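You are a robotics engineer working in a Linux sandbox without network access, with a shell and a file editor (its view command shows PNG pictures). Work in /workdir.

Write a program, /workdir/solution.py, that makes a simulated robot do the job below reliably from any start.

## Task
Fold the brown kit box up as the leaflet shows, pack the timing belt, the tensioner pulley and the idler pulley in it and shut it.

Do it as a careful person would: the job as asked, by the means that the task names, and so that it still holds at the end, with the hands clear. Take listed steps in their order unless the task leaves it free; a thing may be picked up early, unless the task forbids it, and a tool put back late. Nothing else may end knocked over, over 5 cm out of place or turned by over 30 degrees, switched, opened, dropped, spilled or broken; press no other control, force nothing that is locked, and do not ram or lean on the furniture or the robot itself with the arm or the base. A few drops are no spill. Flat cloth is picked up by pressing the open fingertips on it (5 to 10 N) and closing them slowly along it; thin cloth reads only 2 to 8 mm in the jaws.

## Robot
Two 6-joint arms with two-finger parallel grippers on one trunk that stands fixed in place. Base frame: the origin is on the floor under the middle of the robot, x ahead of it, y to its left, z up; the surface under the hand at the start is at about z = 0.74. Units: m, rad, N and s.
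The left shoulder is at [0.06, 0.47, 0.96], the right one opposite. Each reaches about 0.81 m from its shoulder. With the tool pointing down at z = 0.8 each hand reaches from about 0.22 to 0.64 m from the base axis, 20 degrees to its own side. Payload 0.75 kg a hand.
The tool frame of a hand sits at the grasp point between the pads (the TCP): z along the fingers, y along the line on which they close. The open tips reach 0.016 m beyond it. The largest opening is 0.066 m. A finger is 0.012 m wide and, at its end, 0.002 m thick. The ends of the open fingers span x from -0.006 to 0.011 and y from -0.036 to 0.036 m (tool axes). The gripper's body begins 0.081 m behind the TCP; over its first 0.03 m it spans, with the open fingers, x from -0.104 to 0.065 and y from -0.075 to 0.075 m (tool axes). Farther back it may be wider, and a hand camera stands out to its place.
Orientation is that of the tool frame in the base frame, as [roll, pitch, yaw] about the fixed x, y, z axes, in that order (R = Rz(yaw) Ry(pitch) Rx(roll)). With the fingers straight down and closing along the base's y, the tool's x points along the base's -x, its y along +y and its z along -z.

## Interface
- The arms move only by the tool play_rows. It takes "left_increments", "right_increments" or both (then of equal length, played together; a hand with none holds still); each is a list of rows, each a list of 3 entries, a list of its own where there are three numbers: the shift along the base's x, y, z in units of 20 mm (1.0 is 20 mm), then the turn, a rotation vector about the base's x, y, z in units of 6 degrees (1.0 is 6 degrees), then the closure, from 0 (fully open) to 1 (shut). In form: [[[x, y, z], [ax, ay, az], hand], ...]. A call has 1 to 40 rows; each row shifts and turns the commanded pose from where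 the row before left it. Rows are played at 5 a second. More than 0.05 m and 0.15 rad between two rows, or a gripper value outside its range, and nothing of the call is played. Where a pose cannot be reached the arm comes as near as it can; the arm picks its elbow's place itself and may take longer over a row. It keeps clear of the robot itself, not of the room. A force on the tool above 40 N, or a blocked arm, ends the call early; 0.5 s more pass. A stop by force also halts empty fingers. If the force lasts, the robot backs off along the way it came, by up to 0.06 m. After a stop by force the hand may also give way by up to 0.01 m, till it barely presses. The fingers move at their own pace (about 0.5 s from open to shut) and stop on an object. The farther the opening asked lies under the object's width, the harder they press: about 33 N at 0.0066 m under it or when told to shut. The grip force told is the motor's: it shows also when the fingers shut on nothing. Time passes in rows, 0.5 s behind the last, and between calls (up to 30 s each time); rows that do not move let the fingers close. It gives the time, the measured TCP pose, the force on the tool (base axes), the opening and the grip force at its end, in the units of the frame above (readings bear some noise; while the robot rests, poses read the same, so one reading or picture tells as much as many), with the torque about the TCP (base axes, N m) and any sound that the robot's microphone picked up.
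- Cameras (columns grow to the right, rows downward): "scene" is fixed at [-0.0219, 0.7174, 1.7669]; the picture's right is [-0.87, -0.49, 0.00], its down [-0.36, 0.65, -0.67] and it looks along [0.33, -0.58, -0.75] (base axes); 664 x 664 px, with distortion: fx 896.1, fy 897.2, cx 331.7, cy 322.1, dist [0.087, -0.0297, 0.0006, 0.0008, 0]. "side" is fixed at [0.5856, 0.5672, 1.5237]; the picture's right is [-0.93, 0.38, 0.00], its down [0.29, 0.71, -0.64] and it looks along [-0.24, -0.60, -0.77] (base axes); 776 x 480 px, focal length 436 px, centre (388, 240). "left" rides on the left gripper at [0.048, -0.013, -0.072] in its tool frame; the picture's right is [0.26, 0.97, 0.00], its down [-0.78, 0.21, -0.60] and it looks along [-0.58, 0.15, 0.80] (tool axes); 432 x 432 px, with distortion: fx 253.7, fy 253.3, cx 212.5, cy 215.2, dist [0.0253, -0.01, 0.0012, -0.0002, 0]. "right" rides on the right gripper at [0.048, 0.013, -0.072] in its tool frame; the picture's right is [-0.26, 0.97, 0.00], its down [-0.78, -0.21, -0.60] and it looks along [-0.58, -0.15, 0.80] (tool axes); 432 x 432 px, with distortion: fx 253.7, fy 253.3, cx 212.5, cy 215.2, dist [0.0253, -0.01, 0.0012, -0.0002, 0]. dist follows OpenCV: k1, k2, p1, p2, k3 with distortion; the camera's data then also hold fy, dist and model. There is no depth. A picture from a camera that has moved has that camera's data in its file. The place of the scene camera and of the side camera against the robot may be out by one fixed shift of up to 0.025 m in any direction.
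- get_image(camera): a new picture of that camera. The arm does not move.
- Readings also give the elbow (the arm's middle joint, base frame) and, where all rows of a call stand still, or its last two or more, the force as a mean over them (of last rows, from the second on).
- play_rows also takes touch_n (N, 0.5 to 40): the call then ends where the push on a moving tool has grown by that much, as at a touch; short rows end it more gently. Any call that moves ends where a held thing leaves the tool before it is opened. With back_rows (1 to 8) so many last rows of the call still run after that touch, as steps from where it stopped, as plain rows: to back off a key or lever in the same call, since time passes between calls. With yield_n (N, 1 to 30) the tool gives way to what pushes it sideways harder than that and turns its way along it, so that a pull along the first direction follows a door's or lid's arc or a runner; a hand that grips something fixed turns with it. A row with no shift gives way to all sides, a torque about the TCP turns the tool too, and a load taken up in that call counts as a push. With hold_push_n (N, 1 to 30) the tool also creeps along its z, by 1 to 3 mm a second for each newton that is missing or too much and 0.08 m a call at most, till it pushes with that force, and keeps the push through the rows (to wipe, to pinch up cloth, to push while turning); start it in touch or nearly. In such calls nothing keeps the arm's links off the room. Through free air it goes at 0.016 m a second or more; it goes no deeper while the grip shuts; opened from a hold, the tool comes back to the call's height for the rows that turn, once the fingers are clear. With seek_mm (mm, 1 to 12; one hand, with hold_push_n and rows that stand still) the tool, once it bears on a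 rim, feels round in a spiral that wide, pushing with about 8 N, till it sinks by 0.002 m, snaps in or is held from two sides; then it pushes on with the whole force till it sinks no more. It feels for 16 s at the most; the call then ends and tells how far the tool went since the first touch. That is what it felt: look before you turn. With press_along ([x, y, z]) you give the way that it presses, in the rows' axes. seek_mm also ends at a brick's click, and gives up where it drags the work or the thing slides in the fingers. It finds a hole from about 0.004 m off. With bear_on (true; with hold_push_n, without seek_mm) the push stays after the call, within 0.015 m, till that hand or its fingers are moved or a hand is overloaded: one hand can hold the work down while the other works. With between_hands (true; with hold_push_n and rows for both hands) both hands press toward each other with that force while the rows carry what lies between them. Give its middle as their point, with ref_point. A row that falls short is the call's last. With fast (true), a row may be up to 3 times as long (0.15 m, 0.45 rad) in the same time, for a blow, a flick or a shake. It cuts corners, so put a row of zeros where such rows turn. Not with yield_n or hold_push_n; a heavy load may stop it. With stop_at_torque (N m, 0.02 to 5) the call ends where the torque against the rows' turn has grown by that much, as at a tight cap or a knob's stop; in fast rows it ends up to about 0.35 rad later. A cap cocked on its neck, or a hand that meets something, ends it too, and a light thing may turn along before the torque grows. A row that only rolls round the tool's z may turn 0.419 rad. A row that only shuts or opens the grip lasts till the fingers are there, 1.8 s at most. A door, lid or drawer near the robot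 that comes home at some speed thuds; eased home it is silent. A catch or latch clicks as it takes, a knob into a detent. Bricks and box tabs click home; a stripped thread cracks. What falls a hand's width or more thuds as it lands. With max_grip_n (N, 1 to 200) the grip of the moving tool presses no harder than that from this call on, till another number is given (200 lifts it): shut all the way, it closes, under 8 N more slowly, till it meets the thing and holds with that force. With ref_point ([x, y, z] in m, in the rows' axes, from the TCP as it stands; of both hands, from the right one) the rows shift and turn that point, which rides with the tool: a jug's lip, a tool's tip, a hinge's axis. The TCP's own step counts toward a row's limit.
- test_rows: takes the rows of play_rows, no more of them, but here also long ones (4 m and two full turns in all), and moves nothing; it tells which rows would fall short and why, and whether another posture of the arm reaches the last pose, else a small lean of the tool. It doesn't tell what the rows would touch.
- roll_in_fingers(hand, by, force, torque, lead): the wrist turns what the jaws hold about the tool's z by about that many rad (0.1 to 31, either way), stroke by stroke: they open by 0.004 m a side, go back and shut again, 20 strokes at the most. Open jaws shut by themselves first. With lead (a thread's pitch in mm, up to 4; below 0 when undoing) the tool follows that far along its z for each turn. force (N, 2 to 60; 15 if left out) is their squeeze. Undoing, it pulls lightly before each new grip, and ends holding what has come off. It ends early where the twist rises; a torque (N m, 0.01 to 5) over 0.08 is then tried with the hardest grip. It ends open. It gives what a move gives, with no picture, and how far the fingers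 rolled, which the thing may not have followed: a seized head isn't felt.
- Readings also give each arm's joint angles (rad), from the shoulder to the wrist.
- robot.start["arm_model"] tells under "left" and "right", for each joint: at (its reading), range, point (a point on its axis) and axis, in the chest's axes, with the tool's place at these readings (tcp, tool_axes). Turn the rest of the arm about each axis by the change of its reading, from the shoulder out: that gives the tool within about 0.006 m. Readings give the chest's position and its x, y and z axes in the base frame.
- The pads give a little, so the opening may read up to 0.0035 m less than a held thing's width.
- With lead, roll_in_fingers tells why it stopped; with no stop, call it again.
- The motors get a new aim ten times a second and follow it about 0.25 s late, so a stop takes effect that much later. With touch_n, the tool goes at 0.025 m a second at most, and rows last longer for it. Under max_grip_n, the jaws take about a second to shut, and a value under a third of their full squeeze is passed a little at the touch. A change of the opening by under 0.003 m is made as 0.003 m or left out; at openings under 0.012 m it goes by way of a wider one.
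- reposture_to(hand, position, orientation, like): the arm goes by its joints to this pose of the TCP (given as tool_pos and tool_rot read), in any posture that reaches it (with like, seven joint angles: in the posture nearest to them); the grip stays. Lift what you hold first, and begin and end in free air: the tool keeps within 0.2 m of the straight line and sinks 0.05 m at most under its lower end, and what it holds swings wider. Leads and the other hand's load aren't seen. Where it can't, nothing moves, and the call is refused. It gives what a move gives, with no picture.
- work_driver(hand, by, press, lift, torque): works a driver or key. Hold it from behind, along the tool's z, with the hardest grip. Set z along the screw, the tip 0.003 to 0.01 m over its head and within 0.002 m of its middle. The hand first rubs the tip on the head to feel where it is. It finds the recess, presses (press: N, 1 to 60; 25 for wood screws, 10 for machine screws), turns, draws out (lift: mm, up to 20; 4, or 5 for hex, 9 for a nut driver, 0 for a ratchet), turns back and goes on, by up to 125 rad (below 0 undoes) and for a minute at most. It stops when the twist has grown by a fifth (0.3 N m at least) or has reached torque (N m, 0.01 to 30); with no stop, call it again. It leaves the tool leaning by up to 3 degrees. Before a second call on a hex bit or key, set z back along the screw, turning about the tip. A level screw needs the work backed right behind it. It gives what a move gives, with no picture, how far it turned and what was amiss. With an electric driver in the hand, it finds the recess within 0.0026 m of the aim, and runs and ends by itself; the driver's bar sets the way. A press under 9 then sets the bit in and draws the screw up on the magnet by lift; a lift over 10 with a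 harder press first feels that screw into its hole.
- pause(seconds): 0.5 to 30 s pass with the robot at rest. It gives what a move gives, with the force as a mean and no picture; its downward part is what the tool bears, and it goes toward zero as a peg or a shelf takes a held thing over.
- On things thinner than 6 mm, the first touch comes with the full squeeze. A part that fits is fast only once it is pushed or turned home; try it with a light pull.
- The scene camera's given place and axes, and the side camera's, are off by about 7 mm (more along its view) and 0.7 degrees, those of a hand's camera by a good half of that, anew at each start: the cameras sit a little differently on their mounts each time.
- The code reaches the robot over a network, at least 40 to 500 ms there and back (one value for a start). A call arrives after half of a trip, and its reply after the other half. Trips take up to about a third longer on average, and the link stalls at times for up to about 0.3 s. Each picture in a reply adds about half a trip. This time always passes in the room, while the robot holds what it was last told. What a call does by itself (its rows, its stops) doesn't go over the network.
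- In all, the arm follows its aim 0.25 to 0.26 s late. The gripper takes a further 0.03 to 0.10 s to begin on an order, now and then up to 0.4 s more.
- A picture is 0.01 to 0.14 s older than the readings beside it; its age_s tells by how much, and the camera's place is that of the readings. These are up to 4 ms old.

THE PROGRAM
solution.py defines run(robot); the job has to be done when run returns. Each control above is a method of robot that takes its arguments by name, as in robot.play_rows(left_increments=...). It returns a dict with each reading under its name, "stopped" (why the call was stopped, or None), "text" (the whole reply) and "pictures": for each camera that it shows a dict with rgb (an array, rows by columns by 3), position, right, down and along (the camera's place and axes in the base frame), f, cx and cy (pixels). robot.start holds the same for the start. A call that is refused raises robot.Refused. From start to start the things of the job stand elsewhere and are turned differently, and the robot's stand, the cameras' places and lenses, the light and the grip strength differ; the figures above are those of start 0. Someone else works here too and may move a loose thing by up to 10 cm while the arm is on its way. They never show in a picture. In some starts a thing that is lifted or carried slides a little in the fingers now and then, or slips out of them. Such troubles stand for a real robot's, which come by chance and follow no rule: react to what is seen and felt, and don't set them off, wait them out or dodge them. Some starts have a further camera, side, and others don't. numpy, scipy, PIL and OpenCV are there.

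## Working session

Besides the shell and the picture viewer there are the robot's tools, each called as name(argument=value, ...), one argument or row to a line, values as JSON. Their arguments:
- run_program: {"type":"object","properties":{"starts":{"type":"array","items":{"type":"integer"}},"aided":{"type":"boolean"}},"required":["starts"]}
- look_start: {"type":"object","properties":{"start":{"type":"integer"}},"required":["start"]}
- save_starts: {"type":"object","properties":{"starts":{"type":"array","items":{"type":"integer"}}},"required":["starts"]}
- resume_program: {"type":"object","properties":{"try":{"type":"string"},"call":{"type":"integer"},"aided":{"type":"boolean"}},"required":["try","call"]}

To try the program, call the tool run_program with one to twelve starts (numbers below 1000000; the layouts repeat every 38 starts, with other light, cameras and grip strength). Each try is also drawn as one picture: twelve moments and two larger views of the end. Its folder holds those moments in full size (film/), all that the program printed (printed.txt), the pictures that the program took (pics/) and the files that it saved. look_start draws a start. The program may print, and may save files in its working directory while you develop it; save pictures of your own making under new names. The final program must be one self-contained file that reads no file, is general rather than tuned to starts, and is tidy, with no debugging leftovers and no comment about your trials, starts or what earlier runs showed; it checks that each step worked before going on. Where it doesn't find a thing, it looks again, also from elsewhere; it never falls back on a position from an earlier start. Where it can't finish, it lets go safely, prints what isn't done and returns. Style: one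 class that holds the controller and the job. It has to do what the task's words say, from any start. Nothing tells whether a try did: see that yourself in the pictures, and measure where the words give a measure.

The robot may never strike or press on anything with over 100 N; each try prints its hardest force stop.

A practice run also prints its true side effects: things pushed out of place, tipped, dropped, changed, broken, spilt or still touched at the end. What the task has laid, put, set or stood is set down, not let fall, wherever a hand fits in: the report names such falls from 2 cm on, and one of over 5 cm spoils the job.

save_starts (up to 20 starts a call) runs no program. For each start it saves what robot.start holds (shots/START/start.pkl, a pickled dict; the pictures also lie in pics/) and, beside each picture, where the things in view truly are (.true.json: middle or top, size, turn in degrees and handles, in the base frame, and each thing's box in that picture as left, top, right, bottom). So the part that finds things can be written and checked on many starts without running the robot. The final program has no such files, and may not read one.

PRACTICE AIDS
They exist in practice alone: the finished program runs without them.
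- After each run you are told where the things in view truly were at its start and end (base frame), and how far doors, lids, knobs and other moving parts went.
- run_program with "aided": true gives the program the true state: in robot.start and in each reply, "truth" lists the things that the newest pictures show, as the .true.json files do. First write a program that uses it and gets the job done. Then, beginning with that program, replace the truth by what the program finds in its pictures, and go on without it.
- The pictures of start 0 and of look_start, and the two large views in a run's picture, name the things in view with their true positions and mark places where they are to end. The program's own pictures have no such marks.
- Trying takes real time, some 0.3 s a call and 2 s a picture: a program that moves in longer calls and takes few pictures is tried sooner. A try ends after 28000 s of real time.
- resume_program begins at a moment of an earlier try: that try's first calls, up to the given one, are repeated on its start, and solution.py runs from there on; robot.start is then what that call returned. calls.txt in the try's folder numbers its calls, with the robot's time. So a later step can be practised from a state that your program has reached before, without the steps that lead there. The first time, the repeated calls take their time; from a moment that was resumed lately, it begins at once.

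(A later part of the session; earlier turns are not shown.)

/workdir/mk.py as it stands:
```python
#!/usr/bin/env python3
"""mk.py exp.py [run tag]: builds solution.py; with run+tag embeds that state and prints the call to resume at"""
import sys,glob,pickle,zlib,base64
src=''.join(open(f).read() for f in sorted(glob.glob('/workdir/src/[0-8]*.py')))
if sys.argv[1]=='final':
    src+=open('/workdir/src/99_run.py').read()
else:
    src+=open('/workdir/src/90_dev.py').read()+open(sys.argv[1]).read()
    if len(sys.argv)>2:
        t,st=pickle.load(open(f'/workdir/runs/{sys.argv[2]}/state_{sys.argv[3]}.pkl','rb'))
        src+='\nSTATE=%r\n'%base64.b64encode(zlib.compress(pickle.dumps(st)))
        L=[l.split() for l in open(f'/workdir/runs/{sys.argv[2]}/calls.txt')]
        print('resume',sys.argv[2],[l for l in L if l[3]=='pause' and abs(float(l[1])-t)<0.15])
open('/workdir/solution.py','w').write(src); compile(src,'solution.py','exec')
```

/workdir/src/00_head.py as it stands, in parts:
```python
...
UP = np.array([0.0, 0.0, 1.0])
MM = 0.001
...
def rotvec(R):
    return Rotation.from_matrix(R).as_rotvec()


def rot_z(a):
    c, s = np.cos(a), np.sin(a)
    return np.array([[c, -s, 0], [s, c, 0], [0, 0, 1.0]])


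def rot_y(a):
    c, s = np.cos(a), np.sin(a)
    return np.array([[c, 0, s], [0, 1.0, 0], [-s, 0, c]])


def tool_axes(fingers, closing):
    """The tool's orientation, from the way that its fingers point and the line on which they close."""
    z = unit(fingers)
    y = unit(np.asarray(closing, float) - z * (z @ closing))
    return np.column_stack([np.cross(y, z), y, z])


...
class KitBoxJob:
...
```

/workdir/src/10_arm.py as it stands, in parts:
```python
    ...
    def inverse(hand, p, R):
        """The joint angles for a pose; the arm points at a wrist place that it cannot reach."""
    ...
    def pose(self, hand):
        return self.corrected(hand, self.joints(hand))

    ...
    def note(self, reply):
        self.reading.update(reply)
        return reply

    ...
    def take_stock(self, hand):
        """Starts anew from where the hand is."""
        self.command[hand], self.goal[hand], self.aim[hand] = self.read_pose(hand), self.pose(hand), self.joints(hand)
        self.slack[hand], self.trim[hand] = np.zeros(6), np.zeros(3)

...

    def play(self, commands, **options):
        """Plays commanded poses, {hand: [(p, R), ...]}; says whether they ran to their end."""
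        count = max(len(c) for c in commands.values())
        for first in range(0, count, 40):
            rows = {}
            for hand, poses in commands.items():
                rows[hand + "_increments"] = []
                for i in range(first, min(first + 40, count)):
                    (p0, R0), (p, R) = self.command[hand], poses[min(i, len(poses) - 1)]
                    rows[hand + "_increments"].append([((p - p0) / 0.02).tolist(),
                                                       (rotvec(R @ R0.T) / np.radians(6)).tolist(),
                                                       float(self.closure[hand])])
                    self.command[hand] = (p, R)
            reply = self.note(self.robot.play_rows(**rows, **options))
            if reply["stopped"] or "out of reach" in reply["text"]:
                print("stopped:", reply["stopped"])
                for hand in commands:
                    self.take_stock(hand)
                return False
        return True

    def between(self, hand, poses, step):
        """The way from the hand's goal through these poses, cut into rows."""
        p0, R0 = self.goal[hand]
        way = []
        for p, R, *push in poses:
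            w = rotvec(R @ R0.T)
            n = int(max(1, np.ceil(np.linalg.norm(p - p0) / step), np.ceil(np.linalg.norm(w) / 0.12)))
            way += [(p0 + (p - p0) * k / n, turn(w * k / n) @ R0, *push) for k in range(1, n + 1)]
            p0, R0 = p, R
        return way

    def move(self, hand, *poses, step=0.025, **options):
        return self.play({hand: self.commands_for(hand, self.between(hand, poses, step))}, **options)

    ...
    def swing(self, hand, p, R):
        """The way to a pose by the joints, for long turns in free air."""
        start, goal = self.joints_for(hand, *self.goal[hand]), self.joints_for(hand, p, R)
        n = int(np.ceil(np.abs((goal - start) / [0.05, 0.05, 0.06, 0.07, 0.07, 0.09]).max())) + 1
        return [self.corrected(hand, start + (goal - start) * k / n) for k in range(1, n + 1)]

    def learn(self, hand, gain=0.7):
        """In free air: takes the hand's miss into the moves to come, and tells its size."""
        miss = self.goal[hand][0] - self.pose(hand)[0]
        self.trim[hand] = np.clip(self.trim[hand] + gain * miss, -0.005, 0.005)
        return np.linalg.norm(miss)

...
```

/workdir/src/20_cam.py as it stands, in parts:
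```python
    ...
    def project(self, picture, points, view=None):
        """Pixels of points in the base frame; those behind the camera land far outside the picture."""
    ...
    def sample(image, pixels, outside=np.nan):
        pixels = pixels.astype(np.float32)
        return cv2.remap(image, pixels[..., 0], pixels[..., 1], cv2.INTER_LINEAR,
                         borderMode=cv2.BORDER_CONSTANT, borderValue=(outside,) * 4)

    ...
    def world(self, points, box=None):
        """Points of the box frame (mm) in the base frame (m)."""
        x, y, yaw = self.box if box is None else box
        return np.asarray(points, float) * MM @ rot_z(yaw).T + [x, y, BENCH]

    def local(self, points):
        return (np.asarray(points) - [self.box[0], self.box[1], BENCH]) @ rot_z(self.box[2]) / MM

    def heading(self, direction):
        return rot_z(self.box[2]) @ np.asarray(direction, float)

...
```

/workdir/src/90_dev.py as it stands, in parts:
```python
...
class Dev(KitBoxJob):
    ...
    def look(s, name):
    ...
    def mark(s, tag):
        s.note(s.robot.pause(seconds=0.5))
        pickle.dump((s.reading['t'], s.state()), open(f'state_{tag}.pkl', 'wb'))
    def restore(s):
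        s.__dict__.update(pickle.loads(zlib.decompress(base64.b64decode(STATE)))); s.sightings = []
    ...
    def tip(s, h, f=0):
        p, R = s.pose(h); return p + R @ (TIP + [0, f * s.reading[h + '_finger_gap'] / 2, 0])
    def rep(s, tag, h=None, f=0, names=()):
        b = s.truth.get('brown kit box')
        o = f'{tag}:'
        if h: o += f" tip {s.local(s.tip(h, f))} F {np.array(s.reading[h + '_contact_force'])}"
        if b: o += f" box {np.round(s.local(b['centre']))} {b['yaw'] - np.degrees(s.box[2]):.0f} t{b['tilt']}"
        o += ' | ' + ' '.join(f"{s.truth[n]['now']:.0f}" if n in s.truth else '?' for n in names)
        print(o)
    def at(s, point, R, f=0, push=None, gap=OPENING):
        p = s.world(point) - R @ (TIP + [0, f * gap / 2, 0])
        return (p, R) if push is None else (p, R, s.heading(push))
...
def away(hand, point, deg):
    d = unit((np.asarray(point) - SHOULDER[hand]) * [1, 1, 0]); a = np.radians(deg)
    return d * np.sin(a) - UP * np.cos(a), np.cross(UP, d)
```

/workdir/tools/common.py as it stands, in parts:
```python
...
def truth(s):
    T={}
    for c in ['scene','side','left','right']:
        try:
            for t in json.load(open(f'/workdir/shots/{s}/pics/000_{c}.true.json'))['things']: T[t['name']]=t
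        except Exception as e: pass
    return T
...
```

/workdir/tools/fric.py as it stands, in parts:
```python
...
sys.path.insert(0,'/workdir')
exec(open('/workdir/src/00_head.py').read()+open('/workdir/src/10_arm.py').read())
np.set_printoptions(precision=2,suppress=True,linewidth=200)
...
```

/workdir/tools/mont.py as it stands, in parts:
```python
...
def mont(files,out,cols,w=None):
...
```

```bash
cd /workdir && cat > /tmp/a.py <<'EOF'
import pickle,sys
exec(''.join(open(f'/workdir/src/{f}').read() for f in ('00_head.py','10_arm.py','20_cam.py')))
sys.path.insert(0,'/workdir/tools'); from mont import mont
K=KitBoxJob.__new__(KitBoxJob)
O=pickle.load(open('/workdir/runs/019_start1/hand.pkl','rb'))
ims=[]
for k,(pic,view,(p,R)) in enumerate(O):
    print(np.round(pic['joints'],2))
    ims.append(cv2.cvtColor((255*(pic['rgb']/255.)**0.55).astype(np.uint8),cv2.COLOR_RGB2BGR))
mont(ims,'/workdir/v/a.png',4)
EOF
python3 /tmp/a.py
```

```text
[ 1.01  1.    1.71  3.05  1.61 -0.25]
[ 1.01  1.    1.7   3.06  1.61 -0.25]
[ 1.01  1.    1.7   3.06  1.61 -0.25]
[ 1.01  1.01  1.7   3.06  1.61 -0.25]
[ 1.02  0.83  1.95  3.06  1.71 -0.25]
[ 1.02  0.83  1.95  3.06  1.71 -0.25]
[ 1.02  0.83  1.96  3.06  1.71 -0.25]
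[ 1.02  0.83  1.95  3.06  1.71 -0.26]
```

View /workdir/v/a.png

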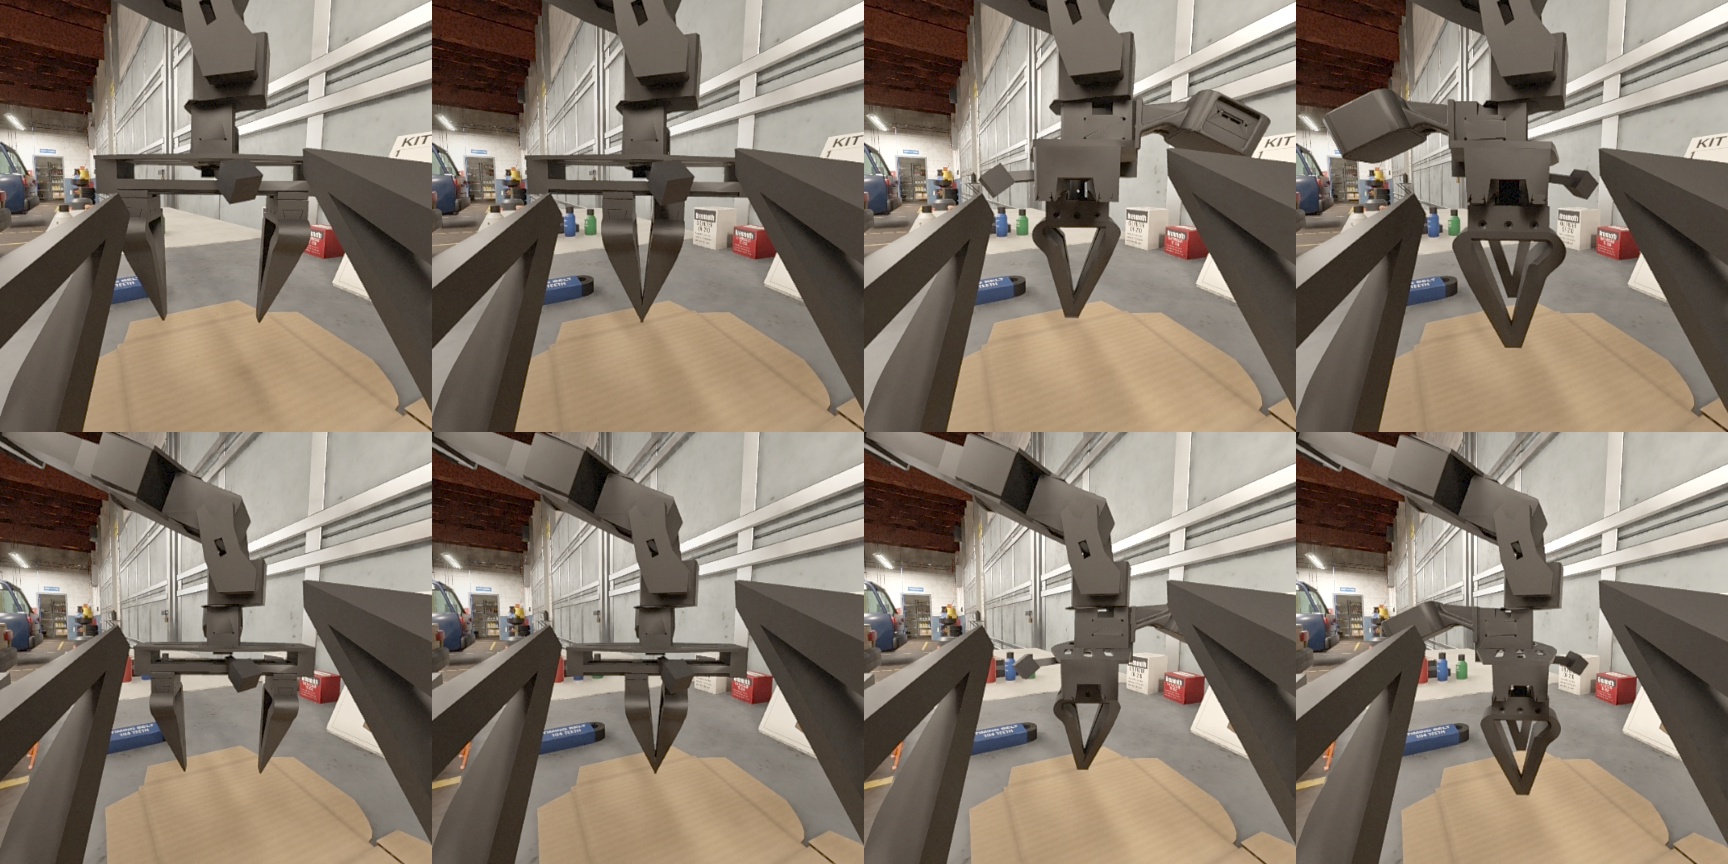

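```bash
cd /workdir && cat > /tmp/a.py <<'EOF'
import pickle,sys
exec(''.join(open(f'/workdir/src/{f}').read() for f in ('00_head.py','10_arm.py','20_cam.py')))
sys.path.insert(0,'/workdir/tools'); from mont import mont
K=KitBoxJob.__new__(KitBoxJob)
O=pickle.load(open('/workdir/runs/019_start1/hand.pkl','rb'))
ims=[]
S=3.6
for k,ax,rng in ((0,1,(-85,85)),(1,1,(-40,40)),(2,0,(-115,75))):
    pic,view,(p,R)=O[k]
    a=np.arange(rng[0],rng[1],1/S); z=np.arange(-215,25,1/S)
    A,Z=np.meshgrid(a,z)
    P=p+(A[...,None]*R[:,ax]+Z[...,None]*R[:,2])*1e-3
    im=K.sample((255*(pic['rgb']/255.)**0.55).astype(np.float32),K.project(pic,P,view),0).astype(np.uint8)[...,::-1].copy()
    for t in range(-120,120,10):
        x=int((t-rng[0])*S); cv2.line(im,(x,0),(x,len(z)),(0,255,255) if t==0 else (160,120,60),1)
        if t%20==0: cv2.putText(im,str(t),(x+1,12),0,0.4,(0,0,255))
    for t in range(-210,30,10):
        y=int((t+215)*S); cv2.line(im,(0,y),(len(a),y),(0,255,255) if t==0 else (160,120,60),1); cv2.putText(im,str(t),(0,y),0,0.4,(0,0,255))
    ims.append(im)
cv2.imwrite('/workdir/v/a.png',np.hstack(ims))
EOF
python3 /tmp/a.py
```

```text
(no output)
```

View /workdir/v/a.png

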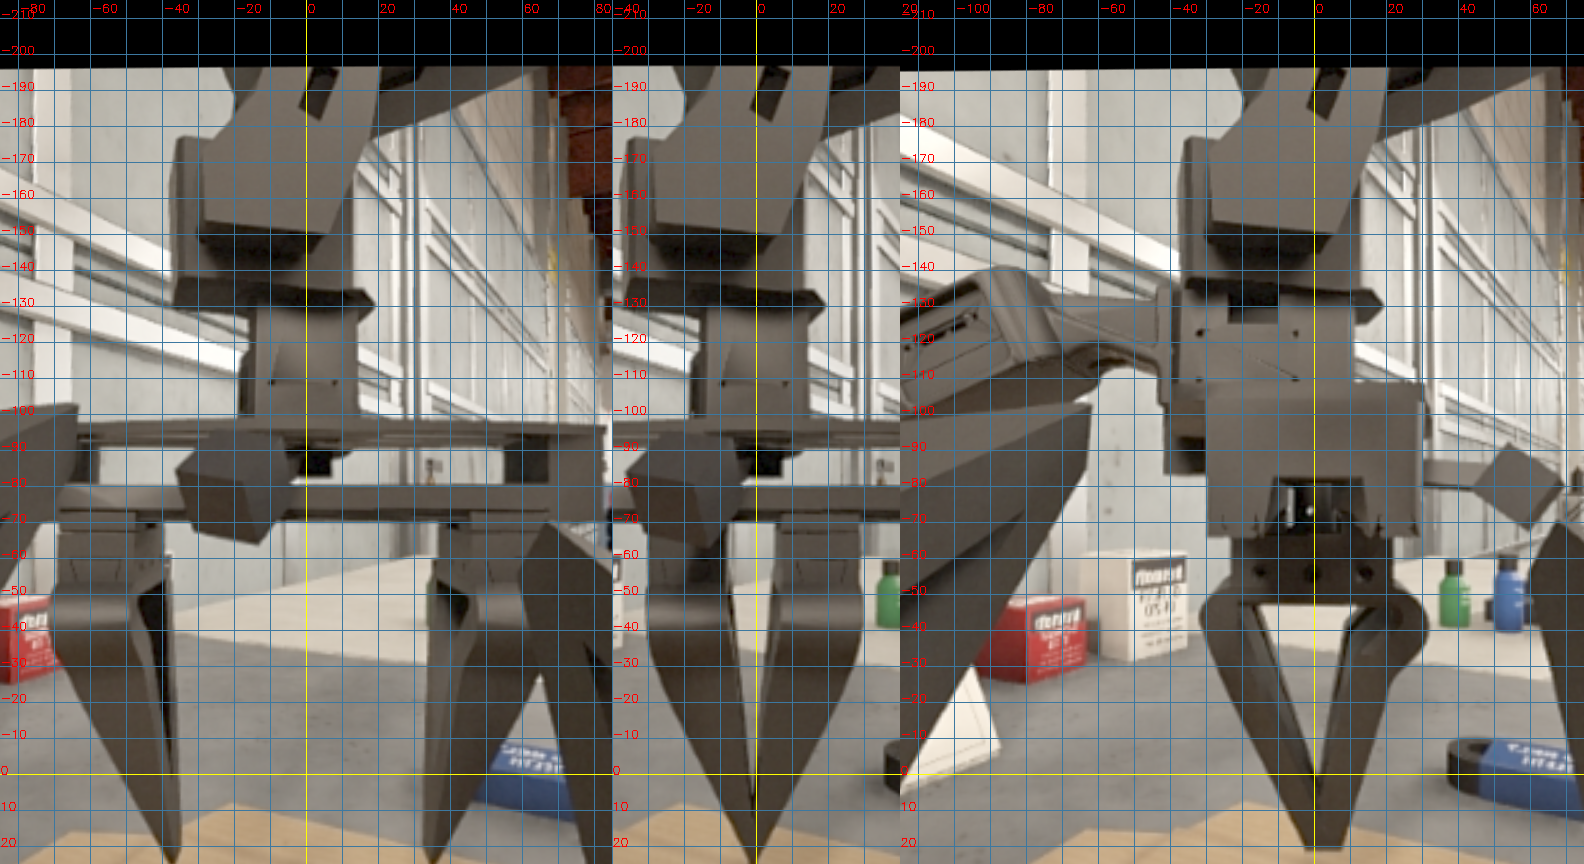

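```bash
cd /workdir && sed -i "s/\['now'\]:.0f}/['now']:.1f}/" src/90_dev.py && cat > exp/e11.py <<'EOF'
def experiment(s):
    s.restore()
    H=(-10,0)
    RL=tool_axes(*away('left',s.world((*H,0)),35))
    s.closure['left']=1
    def ori(d,a):
        a=np.radians(a); return tool_axes(s.heading(d*np.sin(a)-UP*np.cos(a)),s.heading(d if d[1]>0.5 else -d))
    s.move('left',*s.swing('left',*s.at((*H,60),RL)),s.at((*H,14),RL))
    s.learn('left'); s.move('left',s.at((*H,6),RL))
    s.move('left',s.at((*H,6),RL,0,(0,0,-8)),s.at((*H,6),RL,0,(0,0,-20))); s.rep('F','left')
    s.look('scene')
    for E,d,L,f,lean,PF,N,tops in (((-117,-148.9,0),(0,1,0),60,-1,5,9,('left side','left front ear'),(4,10,18,30)),((0,-193.4,0),(0,1,0),100,-1,15,9,('front wall','wall top','inner wall'),(5,12,25,45))):
        E=np.array(E,float); d=np.array(d,float); RR=ori(d,lean)
        s.move('right',*s.swing('right',*s.at(E-8*d+UP*60,RR,f)),s.at(E-8*d+UP*10,RR,f)); s.learn('right')
        s.move('right',s.at(E-4*d+UP*3,RR,f)); s.learn('right',0.5)
        s.move('right',s.at(E-4*d,RR,f,-3*UP)); s.rep('down','right',f,N)
        E[2]=s.local(s.tip('right',f))[2]
        def arc(h):
            a=np.arcsin(h/L); r=-d*np.cos(a)+UP*np.sin(a); return E+L*d+L*r,r
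        h0=0
        for top in tops:
            p,r=arc(h0)
            dn=2*UP*(h0==0)
            s.move('right',s.at(p+3*r,RR,f),s.at(p,RR,f,-3*r-dn),s.at(p,RR,f,-PF*r-dn)); s.rep('push','right',f,N)
            for lo,hi in ((h0,(h0+top)/2),((h0+top)/2,top)):
                s.move('right',*[s.at(arc(h)[0],RR,f,-PF*arc(h)[1]) for h in np.linspace(lo,hi,4)]); s.rep(('  up',hi),'right',f,N)
            p,r=arc(top)
            s.move('right',s.at(p,RR,f,-3*r),s.at(p+8*r,RR,f)); s.rep('  off','right',f,N)
            h0=max(0,L*np.sin(np.radians(s.truth[N[1] if L<70 else N[0]]['now']))-0.5)
            s.move('right',s.at(E-8*d+UP*(3+h0),RR,f))
        s.move('right',s.at(E-8*d+UP*60,RR,f))
EOF
./mk.py exp/e11.py 014_start1 cal
```

```text
resume 014_start1 [['33', '73.2', 's', 'pause']]
```

resume_program(
  try="014_start1",
  call=33,
  aided=true,
)

```text
start 1: the program ran to its end; ended at 149 s after 53 calls; force stops 0; side effects: kit box is still touched; picture: runs/020_start1/film.png
truly, at the start (base frame, m): brown kit box middle [0.435, -0.091, 0.741], turned -3.0 degrees; timing belt middle [0.381, 0.353, 0.751], turned -1.0 degrees; brown kit box inside top [0.435, -0.089, 0.743], turned -3.0 degrees; tensioner pulley middle [0.606, -0.284, 0.751], turned -124.0 degrees; idler pulley middle [0.423, -0.333, 0.751], turned -152.0 degrees; brown kit box left front ear middle [0.308, -0.201, 0.741], turned to -0.0 degrees (shut 90.0, open 0.0); brown kit box wall top middle [0.427, -0.234, 0.741], turned to -0.0 degrees (shut 90.0, open 0.0); brown kit box front wall middle [0.428, -0.207, 0.741], turned to -0.0 degrees (shut 90.0, open 0.0); brown kit box inner wall middle [0.425, -0.261, 0.741], turned to 0.0 degrees (shut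 90.0, open 0.0); brown kit box left side middle [0.315, -0.084, 0.741], turned to 0.0 degrees (shut 90.0, open 0.0); brown kit box left back ear middle [0.322, 0.031, 0.741], turned to 0.0 degrees (shut 90.0, open 0.0); brown kit box right front ear middle [0.549, -0.216, 0.741], turned to -0.0 degrees (shut 90.0, open 0.0); brown kit box left lid wing middle [0.339, 0.145, 0.741], turned to 0.0 degrees (shut 90.0, open 0.0); brown kit box right side middle [0.556, -0.098, 0.741], turned to 0.0 degrees (shut 90.0, open 0.0); brown kit box back wall middle [0.442, 0.024, 0.741], turned to -0.0 degrees (shut 90.0, open 0.0); brown kit box lid middle [0.449, 0.135, 0.741], turned to 0.0 degrees (shut 90.0, open 0.0)
truly, at the end (base frame, m): brown kit box middle [0.437, -0.09, 0.741], turned -4.0 degrees; timing belt middle [0.381, 0.353, 0.751], turned -1.0 degrees; brown kit box inside top [0.437, -0.088, 0.743], turned -4.0 degrees; tensioner pulley middle [0.606, -0.284, 0.751], turned -124.0 degrees; idler pulley middle [0.423, -0.333, 0.751], turned -152.0 degrees; brown kit box inner wall middle [0.425, -0.259, 0.742], turned to 0.3 degrees (shut 90.0, open 0.0); brown kit box wall top middle [0.427, -0.233, 0.742], turned to 0.0 degrees (shut 90.0, open 0.0); brown kit box front wall middle [0.429, -0.205, 0.742], turned to 0.6 degrees (shut 90.0, open 0.0); brown kit box left side middle [0.317, -0.081, 0.742], turned to 0.0 degrees (shut 90.0, open 0.0); brown kit box back wall middle [0.446, 0.026, 0.741], turned to 0.0 degrees (shut 90.0, open 0.0); brown kit box right side middle [0.558, -0.099, 0.742], turned to 0.0 degrees (shut 90.0, open 0.0); brown kit box left front ear middle [0.308, -0.198, 0.745], turned to 7.1 degrees (shut 90.0, open 0.0);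 brown kit box left back ear middle [0.326, 0.034, 0.742], turned to 0.0 degrees (shut 90.0, open 0.0); brown kit box right front ear middle [0.549, -0.216, 0.742], turned to 0.0 degrees (shut 90.0, open 0.0); brown kit box right back ear middle [0.566, 0.016, 0.742], turned to 0.0 degrees (shut 90.0, open 0.0); brown kit box lid middle [0.454, 0.136, 0.741], turned to -0.0 degrees (shut 90.0, open 0.0)
truly, parts that move: brown kit box left front ear turns from 90 (shut) to 0 (open) degrees: -0 at the start, -0 to 26 on the way, 7.1 at the end; brown kit box wall top turns from 90 (shut) to 0 (open) degrees: -0 at the start, -0 to 9.2 on the way, 0 at the end; brown kit box front wall turns from 90 (shut) to 0 (open) degrees: -0 at the start, -0 to 15.3 on the way, 0.6 at the end; brown kit box inner wall turns from 90 (shut) to 0 (open) degrees: 0 at the start, 0 to 8 on the way, 0.3 at the end; brown kit box left side turns from 90 (shut) to 0 (open) degrees: 0 at the start, 0 to 0.1 on the way, 0 at the end; brown kit box left back ear turns from 90 (shut) to 0 (open) degrees: 0 at the start, 0 to 0 on the way, 0 at the end; brown kit box right front ear turns from 90 (shut) to 0 (open) degrees: -0 at the start, -0 to -0 on the way, 0 at the end; brown kit box left lid wing turns from 90 (shut) to 0 (open) degrees: 0 at the start, 0 to 0 on the way, 0 at the end
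7
('  up', 10): tip [-115.5 -146.4    7.1] F [-2.2 -7.7 -3.2] box [6. 2. 1.] -0 t0 | 0.0 6.7
  off: tip [-114.  -154.    10.1] F [ 1.5  2.7 -3.1] box [6. 2. 1.] -0 t0 | 0.0 -0.0
push: tip [-113.7 -146.7   -0.1] F [ -6.2 -10.    2.8] box [6. 2. 1.] -0 t0 | 0.0 -0.0
('  up', 9.0): tip [-113.8 -146.     6.3] F [-2.3 -7.3 -4.5] box [6. 2. 1.] -0 t0 | 0.0 6.2
('  up', 18): tip [-113.8 -144.5   14.9] F [-1.9 -6.9 -2.2] box [6. 2. 1.] -0 t0 | 0.0 14.5
  off: tip [-116.5 -151.3   19.1] F [ 2.   3.5 -3.1] box [6. 2. 1.] -0 t0 | 0.0 -0.0
push: tip [-114.4 -146.2    0.1] F [-3.9 -9.7  3.9] box [6. 2. 1.] -0 t0 | 0.0 -0.0
('  up', 15.0): tip [-114.5 -144.9   12.9] F [-2.2 -6.8 -2.7] box [6. 2. 1.] -0 t0 | 0.1 12.5
('  up', 30): tip [-114.4 -140.    26.4] F [-2.7 -6.4 -1.7] box [6. 2. 1.] -0 t0 | 0.0 26.0
  off: tip [-117.  -145.1   33.1] F [ 2.4  3.6 -2.4] box [6. 2. 1.] -0 t0 | 0.0 7.1
down: tip [   0.4 -197.4   -0. ] F [-1.9 -2.9  9.4] box [6. 2. 1.] -0 t0 | 0.0 -0.0 -0.0
push: tip [   0.5 -191.3    0.3] F [-5.6 -8.1  5.1] box [6. 2. 1.] -0 t0 | 0.0 -0.0 -0.0
('  up', 2.5): tip [   0.5 -191.3    1.6] F [-0.9 -5.2 -4.2] box [6. 2. 1.] -0 t0 | 0.7 -0.0 -0.0
('  up', 5): tip [   0.5 -191.2    3.6] F [-1.6 -4.7 -4.7] box [6. 2. 1.] -0 t0 | 1.8 0.3 0.0
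  off: tip [  -0.1 -200.     4.7] F [ 4.7  2.3 -3.3] box [6. 2. 1.] -0 t0 | 0.9 0.5 0.2
push: tip [   0.3 -191.3    1.1] F [-6.3 -7.7  1.7] box [6. 2. 1.] -0 t0 | 0.4 0.5 0.2
('  up', np.float64(6.535365865591034)): tip [   0.1 -191.     4.9] F [-1.4 -5.9 -4.6] box [6. 2. 1.] -0 t0 | 2.3 0.6 0.3
('  up', 12): tip [   0.4 -190.6   10.2] F [-0.6 -4.8 -4.4] box [6. 2. 1.] -0 t0 | 4.0 2.1 1.6
  off: tip [  -0.  -198.6   12.5] F [ 3.9  2.1 -3.2] box [6. 2. 1.] -0 t0 | 0.3 1.2 1.3
push: tip [  -0.  -190.8    0.2] F [-5.6 -8.   3.8] box [6. 2. 1.] -0 t0 | 0.3 1.0 1.1
('  up', np.float64(12.511798191570978)): tip [  -0.1 -190.    10.2] F [-2.1 -4.6 -4.1] box [6. 2. 1.] -0 t0 | 4.9 2.4 1.9
('  up', 25): tip [   0.2 -188.1   22. ] F [-0.6 -5.5 -4.3] box [6. 2. 1.] -0 t0 | 9.0 5.3 4.5
  off: tip [  -0.8 -195.9   25.6] F [ 3.9  2.  -2.5] box [6. 2. 1.] -0 t0 | 0.0 0.4 0.6
push: tip [  -0.5 -191.1    0.2] F [-6.2 -8.   5.4] box [6. 2. 1.] -0 t0 | -0.0 0.3 0.5
('  up', 22.5): tip [  -0.4 -189.1   19.5] F [-1.4 -5.5 -4.4] box [6. 2. 1.] -0 t0 | 7.5 4.4 3.7
('  up', 45): tip [  -0.7 -182.1   39.9] F [ 0.5 -3.5 -4.3] box [6. 2. 1.] -0 t0 | 15.3 9.2 8.0
  off: tip [  -0.8 -186.5   49.1] F [ 5.   2.4 -2.1] box [6. 2. 1.] -0 t0 | 0.6 0.0 0.3
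```

```bash
cd /workdir && cat >> src/90_dev.py <<'EOF'
def spheres(hand, p, R, gap=66):
    g = gap / 2; m = 1 if hand == 'left' else -1
    S = [(2, k * (g + y), z, r) for k in (1, -1) for y, z, r in ((3, 8, 5), (7, -8, 11), (12, -28, 19), (16, -55, 26))]
    S += [(0, y, -92, 30) for y in (-52, -26, 0, 26, 52)] + [(54, -13 * m, -84, 16), (-14, 0, -120, 28), (-88, 0, -125, 33), (-55, 0, -125, 20), (0, 0, -160, 35), (0, 0, -200, 35)]
    S = np.array(S, float) * MM; C = p + S[:, :3] @ R.T
    q = KitBoxJob.inverse(hand, p, R); fore = (rot_z(q[0]) @ rot_y(q[1] + q[2]))[:, 2]
    F = C[-1] - np.outer(np.arange(1, 7) * 0.05, fore)
    return np.r_[C, F], np.r_[S[:, 3], [0.032] * 6]
def clearance(a, b, ga=66, gb=66):
    (A, ra), (B, rb) = spheres('left', *a[:2], ga), spheres('right', *b[:2], gb)
    return (np.linalg.norm(A[:, None] - B, axis=2) - ra[:, None] - rb).min() * 1000
EOF
cat > exp/e13.py <<'EOF'
def hold(s,H,lean=35,F=20):
    RL=tool_axes(*away('left',s.world((*H,0)),lean))
    s.closure['left']=1
    s.move('left',*s.swing('left',*s.at((*H,60),RL)),s.at((*H,14),RL))
    s.learn('left'); s.move('left',s.at((*H,6),RL))
    s.move('left',s.at((*H,6),RL,0,(0,0,-8)),s.at((*H,6),RL,0,(0,0,-F))); s.rep('F','left')
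def experiment(s):
    s.restore()
    hold(s,(0,-10),40,22); s.look('scene')
    def ori(a):
        a=np.radians(a); return tool_axes(s.heading([0,np.sin(a),-np.cos(a)]),s.heading([0,1,0]))
    U=-130; f=-1; N=('left side','left front ear'); PF=9
    E=np.array([U+8,-148.9,0.]); d=np.array([0,1.,0]); L=60.7; RR=ori(5)
    print('clear',clearance(s.pose('left'),s.at((-60,-75,20),ori(40),f),0))
    s.move('right',*s.swing('right',*s.at(E-8*d+UP*60,RR,f)),s.at(E-8*d+UP*10,RR,f)); s.learn('right')
    s.move('right',s.at(E-4*d+UP*3,RR,f)); s.learn('right',0.5)
    s.move('right',s.at(E-4*d,RR,f,-3*UP)); s.rep('down','right',f,N)
    E[2]=s.local(s.tip('right',f))[2]
    def arc(a):
        a=np.radians(a); r=-d*np.cos(a)+UP*np.sin(a); return E+L*d+L*r,r
    s.move('right',s.at(E,RR,f,3*d-2*UP),s.at(E,RR,f,PF*d-2*UP)); s.rep('push','right',f,N)
    for lo,hi in ((0,15),(15,30),(30,40),(40,50),(50,60)):
        s.move('right',*[s.at(arc(h)[0],RR,f,-PF*arc(h)[1]) for h in np.linspace(lo,hi,5)]); s.rep(('  up',hi),'right',f,N)
    p,r=arc(60)
    s.move('right',s.at(p,RR,f,-3*r),s.at(p+8*r,RR,f)); s.rep('  off','right',f,N)
    RR=ori(42)
    s.move('right',s.at((U,-160,45),RR,f),s.at((U,-156,5),RR,f)); s.learn('right'); s.rep('  pre','right',f,N)
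    s.mark('ear')
    for v,w in ((-140,4),(-120,4),(-100,4),(-93,4),(-90,7),(-86,10),(-78,12)):
        s.move('right',s.at((U,v,w),RR,f),step=0.006); s.rep((v,w),'right',f,N)
    s.look('right'); s.look('scene')
    def sarc(a,r=35,off=4):
        a=np.radians(a); return np.array([-96.5,-78,1.5])+r*np.array([-np.cos(a),0,np.sin(a)])-off*np.array([np.sin(a),0,np.cos(a)])
    for lo,hi in ((25,40),(40,60),(60,90),(90,120),(120,150),(150,165)):
        s.move('right',*[s.at(sarc(a),RR,f) for a in np.linspace(lo,hi,5)]); s.rep(('side',hi),'right',f,N)
        if hi in (90,165): s.look('right'); s.look('scene')
    for lo,hi in ((165,150),(150,120),(120,90),(90,60)):
        s.move('right',*[s.at(sarc(a),RR,f) for a in np.linspace(lo,hi,5)]); s.rep(('back',hi),'right',f,N)
    s.mark('side')
EOF
./mk.py exp/e13.py 014_start1 cal
```

```text
resume 014_start1 [['33', '73.2', 's', 'pause']]
```

resume_program(
  try="014_start1",
  call=33,
  aided=true,
)

```text
start 1: the program ran to its end; ended at 134 s after 41 calls; force stops 0; side effects: kit box is still touched; kit box left front ear is still touched; picture: runs/021_start1/film.png
truly, at the start (base frame, m): brown kit box middle [0.435, -0.091, 0.741], turned -3.0 degrees; timing belt middle [0.381, 0.353, 0.751], turned -1.0 degrees; brown kit box inside top [0.435, -0.089, 0.743], turned -3.0 degrees; tensioner pulley middle [0.606, -0.284, 0.751], turned -124.0 degrees; idler pulley middle [0.423, -0.333, 0.751], turned -152.0 degrees; brown kit box left front ear middle [0.308, -0.201, 0.741], turned to -0.0 degrees (shut 90.0, open 0.0); brown kit box wall top middle [0.427, -0.234, 0.741], turned to -0.0 degrees (shut 90.0, open 0.0); brown kit box front wall middle [0.428, -0.207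, 0.741], turned to -0.0 degrees (shut 90.0, open 0.0); brown kit box inner wall middle [0.425, -0.261, 0.741], turned to 0.0 degrees (shut 90.0, open 0.0); brown kit box left side middle [0.315, -0.084, 0.741], turned to 0.0 degrees (shut 90.0, open 0.0); brown kit box left back ear middle [0.322, 0.031, 0.741], turned to 0.0 degrees (shut 90.0, open 0.0); brown kit box right front ear middle [0.549, -0.216, 0.741], turned to -0.0 degrees (shut 90.0, open 0.0); brown kit box left lid wing middle [0.339, 0.145, 0.741], turned to 0.0 degrees (shut 90.0, open 0.0); brown kit box right side middle [0.556, -0.098, 0.741], turned to 0.0 degrees (shut 90.0, open 0.0); brown kit box back wall middle [0.442, 0.024, 0.741], turned to -0.0 degrees (shut 90.0, open 0.0); brown kit box lid middle [0.449, 0.135, 0.741], turned to 0.0 degrees (shut 90.0, open 0.0)
truly, at the end (base frame, m): brown kit box middle [0.434, -0.093, 0.741], turned -6.0 degrees; timing belt middle [0.381, 0.353, 0.751], turned -1.0 degrees; brown kit box inside top [0.434, -0.092, 0.743], turned -6.0 degrees; tensioner pulley middle [0.606, -0.284, 0.751], turned -124.0 degrees; idler pulley middle [0.423, -0.333, 0.751], turned -152.0 degrees; brown kit box left front ear middle [0.303, -0.184, 0.766], turned to 56.5 degrees (shut 90.0, open 0.0); brown kit box left side middle [0.314, -0.081, 0.741], turned to -0.0 degrees (shut 90.0, open 0.0); brown kit box front wall middle [0.422, -0.208, 0.742], turned to 0.0 degrees (shut 90.0, open 0.0); brown kit box back wall middle [0.446, 0.022, 0.742], turned to 0.0 degrees (shut 90.0, open 0.0); brown kit box right side middle [0.554, -0.106, 0.742], turned to 0.0 degrees (shut 90.0, open 0.0); brown kit box wall top middle [0.419, -0.236, 0.742], turned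 to -0.0 degrees (shut 90.0, open 0.0); brown kit box inner wall middle [0.416, -0.262, 0.742], turned to -0.0 degrees (shut 90.0, open 0.0); brown kit box left back ear middle [0.326, 0.034, 0.742], turned to 0.2 degrees (shut 90.0, open 0.0); brown kit box right front ear middle [0.541, -0.223, 0.742], turned to 0.0 degrees (shut 90.0, open 0.0); brown kit box right back ear middle [0.565, 0.009, 0.742], turned to 0.0 degrees (shut 90.0, open 0.0); brown kit box lid middle [0.457, 0.132, 0.742], turned to -0.0 degrees (shut 90.0, open 0.0)
truly, parts that move: brown kit box left front ear turns from 90 (shut) to 0 (open) degrees: -0 at the start, -0 to 116.3 on the way, 56.5 at the end; brown kit box wall top turns from 90 (shut) to 0 (open) degrees: -0 at the start, -0 to -0 on the way, -0 at the end; brown kit box front wall turns from 90 (shut) to 0 (open) degrees: -0 at the start, -0 to -0 on the way, 0 at the end; brown kit box inner wall turns from 90 (shut) to 0 (open) degrees: 0 at the start, 0 to 0 on the way, -0 at the end; brown kit box left side turns from 90 (shut) to 0 (open) degrees: 0 at the start, 0 to 0.9 on the way, -0 at the end; brown kit box left back ear turns from 90 (shut) to 0 (open) degrees: 0 at the start, 0 to 0.2 on the way, 0.2 at the end; brown kit box right front ear turns from 90 (shut) to 0 (open) degrees: -0 at the start, -0 to -0 on the way, 0 at the end; brown kit box left lid wing turns from 90 (shut) to 0 (open) degrees: 0 at the start, 0 to 0 on the way, 0 at the end
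F: tip [ -0.4 -11.6   7.1] F [-2.8  2.9 22.1] box [ 5. -0.  1.] 1 t0 | 
clear 10.973711330646559
down: tip [-122.2 -153.3   -0.8] F [-2.8 -2.9  5.4] box [ 5. -0.  1.] 1 t0 | 0.0 0.0
push: tip [-120.5 -149.1   -0.6] F [ -5.7 -13.4   6. ] box [5. 1. 1.] -0 t0 | 0.0 -0.0
('  up', 15): tip [-121.  -147.3   11.7] F [-3.8 -8.5 -3.2] box [5. 1. 1.] -0 t0 | 0.1 11.9
('  up', 30): tip [-120.9 -142.6   25.1] F [-2.4 -8.9 -0.8] box [5. 1. 1.] -0 t0 | 0.0 25.4
('  up', 40): tip [-121.1 -137.2   34.6] F [-2.4 -7.6  0.1] box [5. 1. 1.] -0 t0 | -0.0 35.8
('  up', 50): tip [-121.3 -130.3   42.4] F [-1.7 -5.9  0.2] box [6. 1. 1.] -0 t0 | -0.0 46.0
('  up', 60): tip [-121.4 -120.9   49.9] F [-4.5 -7.3  7.1] box [6. 1. 1.] -0 t0 | -0.0 57.6
  off: tip [-121.2 -120.9   57.7] F [ 2.5  4.6 -2.1] box [6. 1. 1.] -0 t0 | -0.0 25.7
  pre: tip [-130.7 -154.8    4.8] F [-2.3 -0.9  2.9] box [6. 1. 1.] -0 t0 | 0.0 25.7
(-140, 4): tip [-128.7 -141.6    3.3] F [-2.1 -2.   2.4] box [6. 1. 1.] -0 t0 | 0.0 25.7
(-120, 4): tip [-129.7 -121.4    3.8] F [-2.9 -2.4  2.2] box [6. 1. 1.] -0 t0 | 0.0 25.7
(-100, 4): tip [-129.1 -102.5    3.6] F [-3.  -3.2  1.5] box [6. 1. 1.] -0 t0 | 0.0 37.0
(-93, 4): tip [-129.   -96.1    3.6] F [-2.3 -3.7  2.4] box [6. 1. 1.] -0 t0 | 0.0 41.2
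(-90, 7): tip [-129.   -94.4    4.8] F [ 0.  -2.3 -4.8] box [6. 1. 1.] -0 t0 | 0.2 48.3
(-86, 10): tip [-129.1  -94.1    5.5] F [-1.1 -5.3 -4.2] box [6. 1. 1.] -0 t0 | 0.9 49.9
(-78, 12): tip [-127.9  -85.5    7.9] F [-0.3 -5.8 -1.6] box [6. 1. 1.] -0 t0 | 0.0 115.2
('side', 40): tip [-125.8  -81.3   18.7] F [-1.1 -1.2 -3.4] box [6. 1. 1.] -0 t0 | 0.9 114.0
('side', 60): tip [-116.7  -79.8   28.6] F [-0.9 -0.6 -3. ] box [6. 1. 1.] -0 t0 | 0.8 108.9
('side', 90): tip [-98.7 -79.7  35.4] F [-3.3 -2.1  1.5] box [6. 1. 1.] -0 t0 | 0.8 105.6
('side', 120): tip [-82.3 -78.9  33.3] F [-3.7 -2.   2.1] box [6. 1. 1.] -0 t0 | 0.6 62.8
('side', 150): tip [-68.6 -79.6  22.3] F [-2.2 -0.8  1.8] box [6. 1. 1.] -0 t0 | 0.6 61.9
('side', 165): tip [-63.9 -79.4  14.4] F [-2.9 -1.8  2.6] box [6. 1. 1.] -0 t0 | 0.6 61.9
('back', 150): tip [-66.1 -79.   21.3] F [ 3.   1.5 -4.3] box [6. 1. 1.] -0 t0 | 0.6 61.9
('back', 120): tip [-80.3 -78.3  33.6] F [ 3.4  2.2 -3.6] box [6. 1. 1.] -0 t0 | 0.6 61.9
('back', 90): tip [-84.8 -83.6  39.2] F [10.8  2.8 -3.8] box [5. 1. 1.] -0 t0 | -0.0 60.8
('back', 60): tip [-89.1 -86.5  36.9] F [10.2 -5.8  9. ] box [ 3. -2.  1.] -2 t0 | -0.0 56.7
```

```bash
cd /workdir && cat > exp/e14.py <<'EOF'
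def hold(s,H,lean=35,F=20):
    RL=tool_axes(*away('left',s.world((*H,0)),lean))
    s.closure['left']=1
    s.move('left',*s.swing('left',*s.at((*H,60),RL)),s.at((*H,14),RL))
    s.learn('left'); s.move('left',s.at((*H,6),RL))
    s.move('left',s.at((*H,6),RL,0,(0,0,-8)),s.at((*H,6),RL,0,(0,0,-F))); s.rep('F','left')
def experiment(s):
    s.restore()
    hold(s,(0,0),40,26); s.look('scene')
    for m,name,PF in ((-1,'left side',13),(1,'right side',16)):
        d=np.array([-m,0,0.]); f=-m; N=(name,); L=48.2
        a,b=np.radians(5),np.radians(30)
        n=d*np.cos(a)+UP*np.sin(a); z=(d*np.sin(a)-UP*np.cos(a))*np.cos(b)+np.array([0,np.sin(b),0])
        RR=tool_axes(s.heading(z),s.heading(n*m))
        global TIP
        old=TIP; TIP=np.array([0.008 if RR[2,0]<0 else -0.0025,0,0.016])
        E=np.array([m*144.7,-55,0.])
        print('clear',clearance(s.pose('left'),s.at(E+48*d+48*UP,RR,f),0),s.inverse('right',*s.at(E,RR,f)),RR[:,0])
        s.move('right',*s.swing('right',*s.at(E-8*d+UP*70,RR,f)),s.at(E-8*d+UP*10,RR,f)); s.learn('right')
        s.move('right',s.at(E-4*d+UP*3,RR,f)); s.learn('right',0.5)
        s.move('right',s.at(E-4*d,RR,f,-3*UP)); s.rep('down','right',f,N)
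        E[2]=s.local(s.tip('right',f))[2]
        def arc(a):
            a=np.radians(a); r=-d*np.cos(a)+UP*np.sin(a); return E+L*d+L*r,r
        s.move('right',s.at(E,RR,f,3*d-2*UP),s.at(E,RR,f,8*d-2*UP),s.at(E,RR,f,PF*d-2*UP)); s.rep('push','right',f,N)
        for lo,hi in ((0,5),(5,10),(10,15),(15,22),(22,30),(30,40),(40,50),(50,60)):
            s.move('right',*[s.at(arc(h)[0],RR,f,-PF*arc(h)[1]) for h in np.linspace(lo,hi,4)]); s.rep(('  up',hi),'right',f,N)
        s.look('right')
        p,r=arc(60)
        s.move('right',s.at(p,RR,f,-3*r),s.at(p+8*r,RR,f)); s.rep('  off','right',f,N)
        s.move('right',s.at(E+UP*90,RR,f))
        TIP=old
    s.mark('side')
EOF
./mk.py exp/e14.py 014_start1 cal
```

```text
resume 014_start1 [['33', '73.2', 's', 'pause']]
```

resume_program(
  try="014_start1",
  call=33,
  aided=true,
)

```text
start 1: the program crashed; ended at 85 s after 4 calls; force stops 0; side effects: kit box is still touched; picture: runs/022_start1/film.png
truly, at the start (base frame, m): brown kit box middle [0.435, -0.091, 0.741], turned -3.0 degrees; timing belt middle [0.381, 0.353, 0.751], turned -1.0 degrees; brown kit box inside top [0.435, -0.089, 0.743], turned -3.0 degrees; tensioner pulley middle [0.606, -0.284, 0.751], turned -124.0 degrees; idler pulley middle [0.423, -0.333, 0.751], turned -152.0 degrees; brown kit box left front ear middle [0.308, -0.201, 0.741], turned to -0.0 degrees (shut 90.0, open 0.0); brown kit box wall top middle [0.427, -0.234, 0.741], turned to -0.0 degrees (shut 90.0, open 0.0); brown kit box front wall middle [0.428, -0.207, 0.741], turned to -0.0 degrees (shut 90.0, open 0.0); brown kit box inner wall middle [0.425, -0.261, 0.741], turned to 0.0 degrees (shut 90.0, open 0.0); brown kit box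 left side middle [0.315, -0.084, 0.741], turned to 0.0 degrees (shut 90.0, open 0.0); brown kit box left back ear middle [0.322, 0.031, 0.741], turned to 0.0 degrees (shut 90.0, open 0.0); brown kit box right front ear middle [0.549, -0.216, 0.741], turned to -0.0 degrees (shut 90.0, open 0.0); brown kit box left lid wing middle [0.339, 0.145, 0.741], turned to 0.0 degrees (shut 90.0, open 0.0); brown kit box right side middle [0.556, -0.098, 0.741], turned to 0.0 degrees (shut 90.0, open 0.0); brown kit box back wall middle [0.442, 0.024, 0.741], turned to -0.0 degrees (shut 90.0, open 0.0); brown kit box lid middle [0.449, 0.135, 0.741], turned to 0.0 degrees (shut 90.0, open 0.0)
truly, at the end (base frame, m): brown kit box middle [0.436, -0.092, 0.741], turned -3.0 degrees; timing belt middle [0.381, 0.353, 0.751], turned -1.0 degrees; brown kit box inside top [0.436, -0.09, 0.743], turned -3.0 degrees; tensioner pulley middle [0.606, -0.284, 0.751], turned -124.0 degrees; idler pulley middle [0.423, -0.333, 0.751], turned -152.0 degrees; brown kit box back wall middle [0.443, 0.024, 0.741], turned to -0.0 degrees (shut 90.0, open 0.0); brown kit box left side middle [0.315, -0.084, 0.741], turned to 0.0 degrees (shut 90.0, open 0.0); brown kit box front wall middle [0.429, -0.207, 0.741], turned to 0.0 degrees (shut 90.0, open 0.0); brown kit box right side middle [0.556, -0.099, 0.741], turned to 0.0 degrees (shut 90.0, open 0.0); brown kit box wall top middle [0.427, -0.234, 0.742], turned to -0.0 degrees (shut 90.0, open 0.0); brown kit box left back ear middle [0.322, 0.031, 0.742], turned to 0.0 degrees (shut 90.0, open 0.0); brown kit box right back ear middle [0.563, 0.016, 0.742], turned to 0.0 degrees (shut 90.0, open 0.0); brown kit box left front ear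 middle [0.308, -0.201, 0.741], turned to 0.0 degrees (shut 90.0, open 0.0); brown kit box right front ear middle [0.549, -0.216, 0.741], turned to 0.0 degrees (shut 90.0, open 0.0); brown kit box inner wall middle [0.425, -0.261, 0.742], turned to -0.0 degrees (shut 90.0, open 0.0); brown kit box lid middle [0.449, 0.134, 0.741], turned to -0.0 degrees (shut 90.0, open 0.0)
truly, parts that move: brown kit box left front ear turns from 90 (shut) to 0 (open) degrees: -0 at the start, -0 to -0 on the way, 0 at the end; brown kit box wall top turns from 90 (shut) to 0 (open) degrees: -0 at the start, -0 to -0 on the way, -0 at the end; brown kit box front wall turns from 90 (shut) to 0 (open) degrees: -0 at the start, -0 to -0 on the way, 0 at the end; brown kit box inner wall turns from 90 (shut) to 0 (open) degrees: 0 at the start, 0 to 0 on the way, -0 at the end; brown kit box left side turns from 90 (shut) to 0 (open) degrees: 0 at the start, 0 to 0 on the way, 0 at the end; brown kit box left back ear turns from 90 (shut) to 0 (open) degrees: 0 at the start, 0 to 0 on the way, 0 at the end; brown kit box right front ear turns from 90 (shut) to 0 (open) degrees: -0 at the start, -0 to -0 on the way, 0 at the end; brown kit box left lid wing turns from 90 (shut) to 0 (open) degrees: 0 at the start, 0 to 0 on the way, 0 at the end
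Traceback (most recent call last):
  File "solution.py", line 469, in run
    try: experiment(s)
         ~~~~~~~~~~^^^
  File "solution.py", line 493, in experiment
    hold(s,(0,0),40,26); s.look('scene')
    ~~~~^^^^^^^^^^^^^^^
  File "solution.py", line 490, in hold
    s.move('left',s.at((*H,6),RL,0,(0,0,-8)),s.at((*H,6),RL,0,(0,0,-F))); s.rep('F','left')
    ~~~~~~^^^^^^^^^^^^^^^^^^^^^^^^^^^^^^^^^^^^^^^^^^^^^^^^^^^^^^^^^^^^^^
  File "solution.py", line 202, in move
    return self.play({hand: self.commands_for(hand, self.between(hand, poses, step))}, **options)
           ~~~~~~~~~^^^^^^^^^^^^^^^^^^^^^^^^^^^^^^^^^^^^^^^^^^^^^^^^^^^^^^^^^^^^^^^^^^^^^^^^^^^^^
  File "solution.py", line 182, in play
    reply = self.note(self.robot.play_rows(**rows, **options))
                      ~~~~~~~~~~~~~~~~~~~~^^^^^^^^^^^^^^^^^^^
Refused: row 2 steps farther than a row can; nothing moved
```

```bash
cd /workdir && python3 - <<'EOF'
s=open('src/10_arm.py').read()
a=s.index('    def play(self'); b=s.index('    def between(')
s=s[:a]+'''    def play(self, commands, **options):
        """Plays commanded poses, {hand: [(p, R), ...]}; says whether they ran to their end."""
        rows = {hand: [] for hand in commands}
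        for i in range(max(len(c) for c in commands.values())):
            steps = {}
            for hand, poses in commands.items():
                (p0, R0), (p, R) = self.command[hand], poses[min(i, len(poses) - 1)]
                steps[hand], self.command[hand] = (p - p0, rotvec(R @ R0.T)), (p, R)
            n = 1 + int(max(max(np.linalg.norm(d) / 0.045, np.linalg.norm(w) / 0.145) for d, w in steps.values()))
            for hand, (d, w) in steps.items():
                rows[hand] += [[(d / n / 0.02).tolist(), (w / n / np.radians(6)).tolist(), float(self.closure[hand])]] * n
        for first in range(0, len(rows[hand]), 40):
            reply = self.note(self.robot.play_rows(**{h + "_increments": r[first:first + 40] for h, r in rows.items()},
                                                   **options))
            if reply["stopped"] or "out of reach" in reply["text"]:
                print("stopped:", reply["stopped"])
                for hand in commands:
                    self.take_stock(hand)
                return False
        return True

'''+s[b:]
open('src/10_arm.py','w').write(s)
EOF
./mk.py exp/e14.py 014_start1 cal
```

```text
resume 014_start1 [['33', '73.2', 's', 'pause']]
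```

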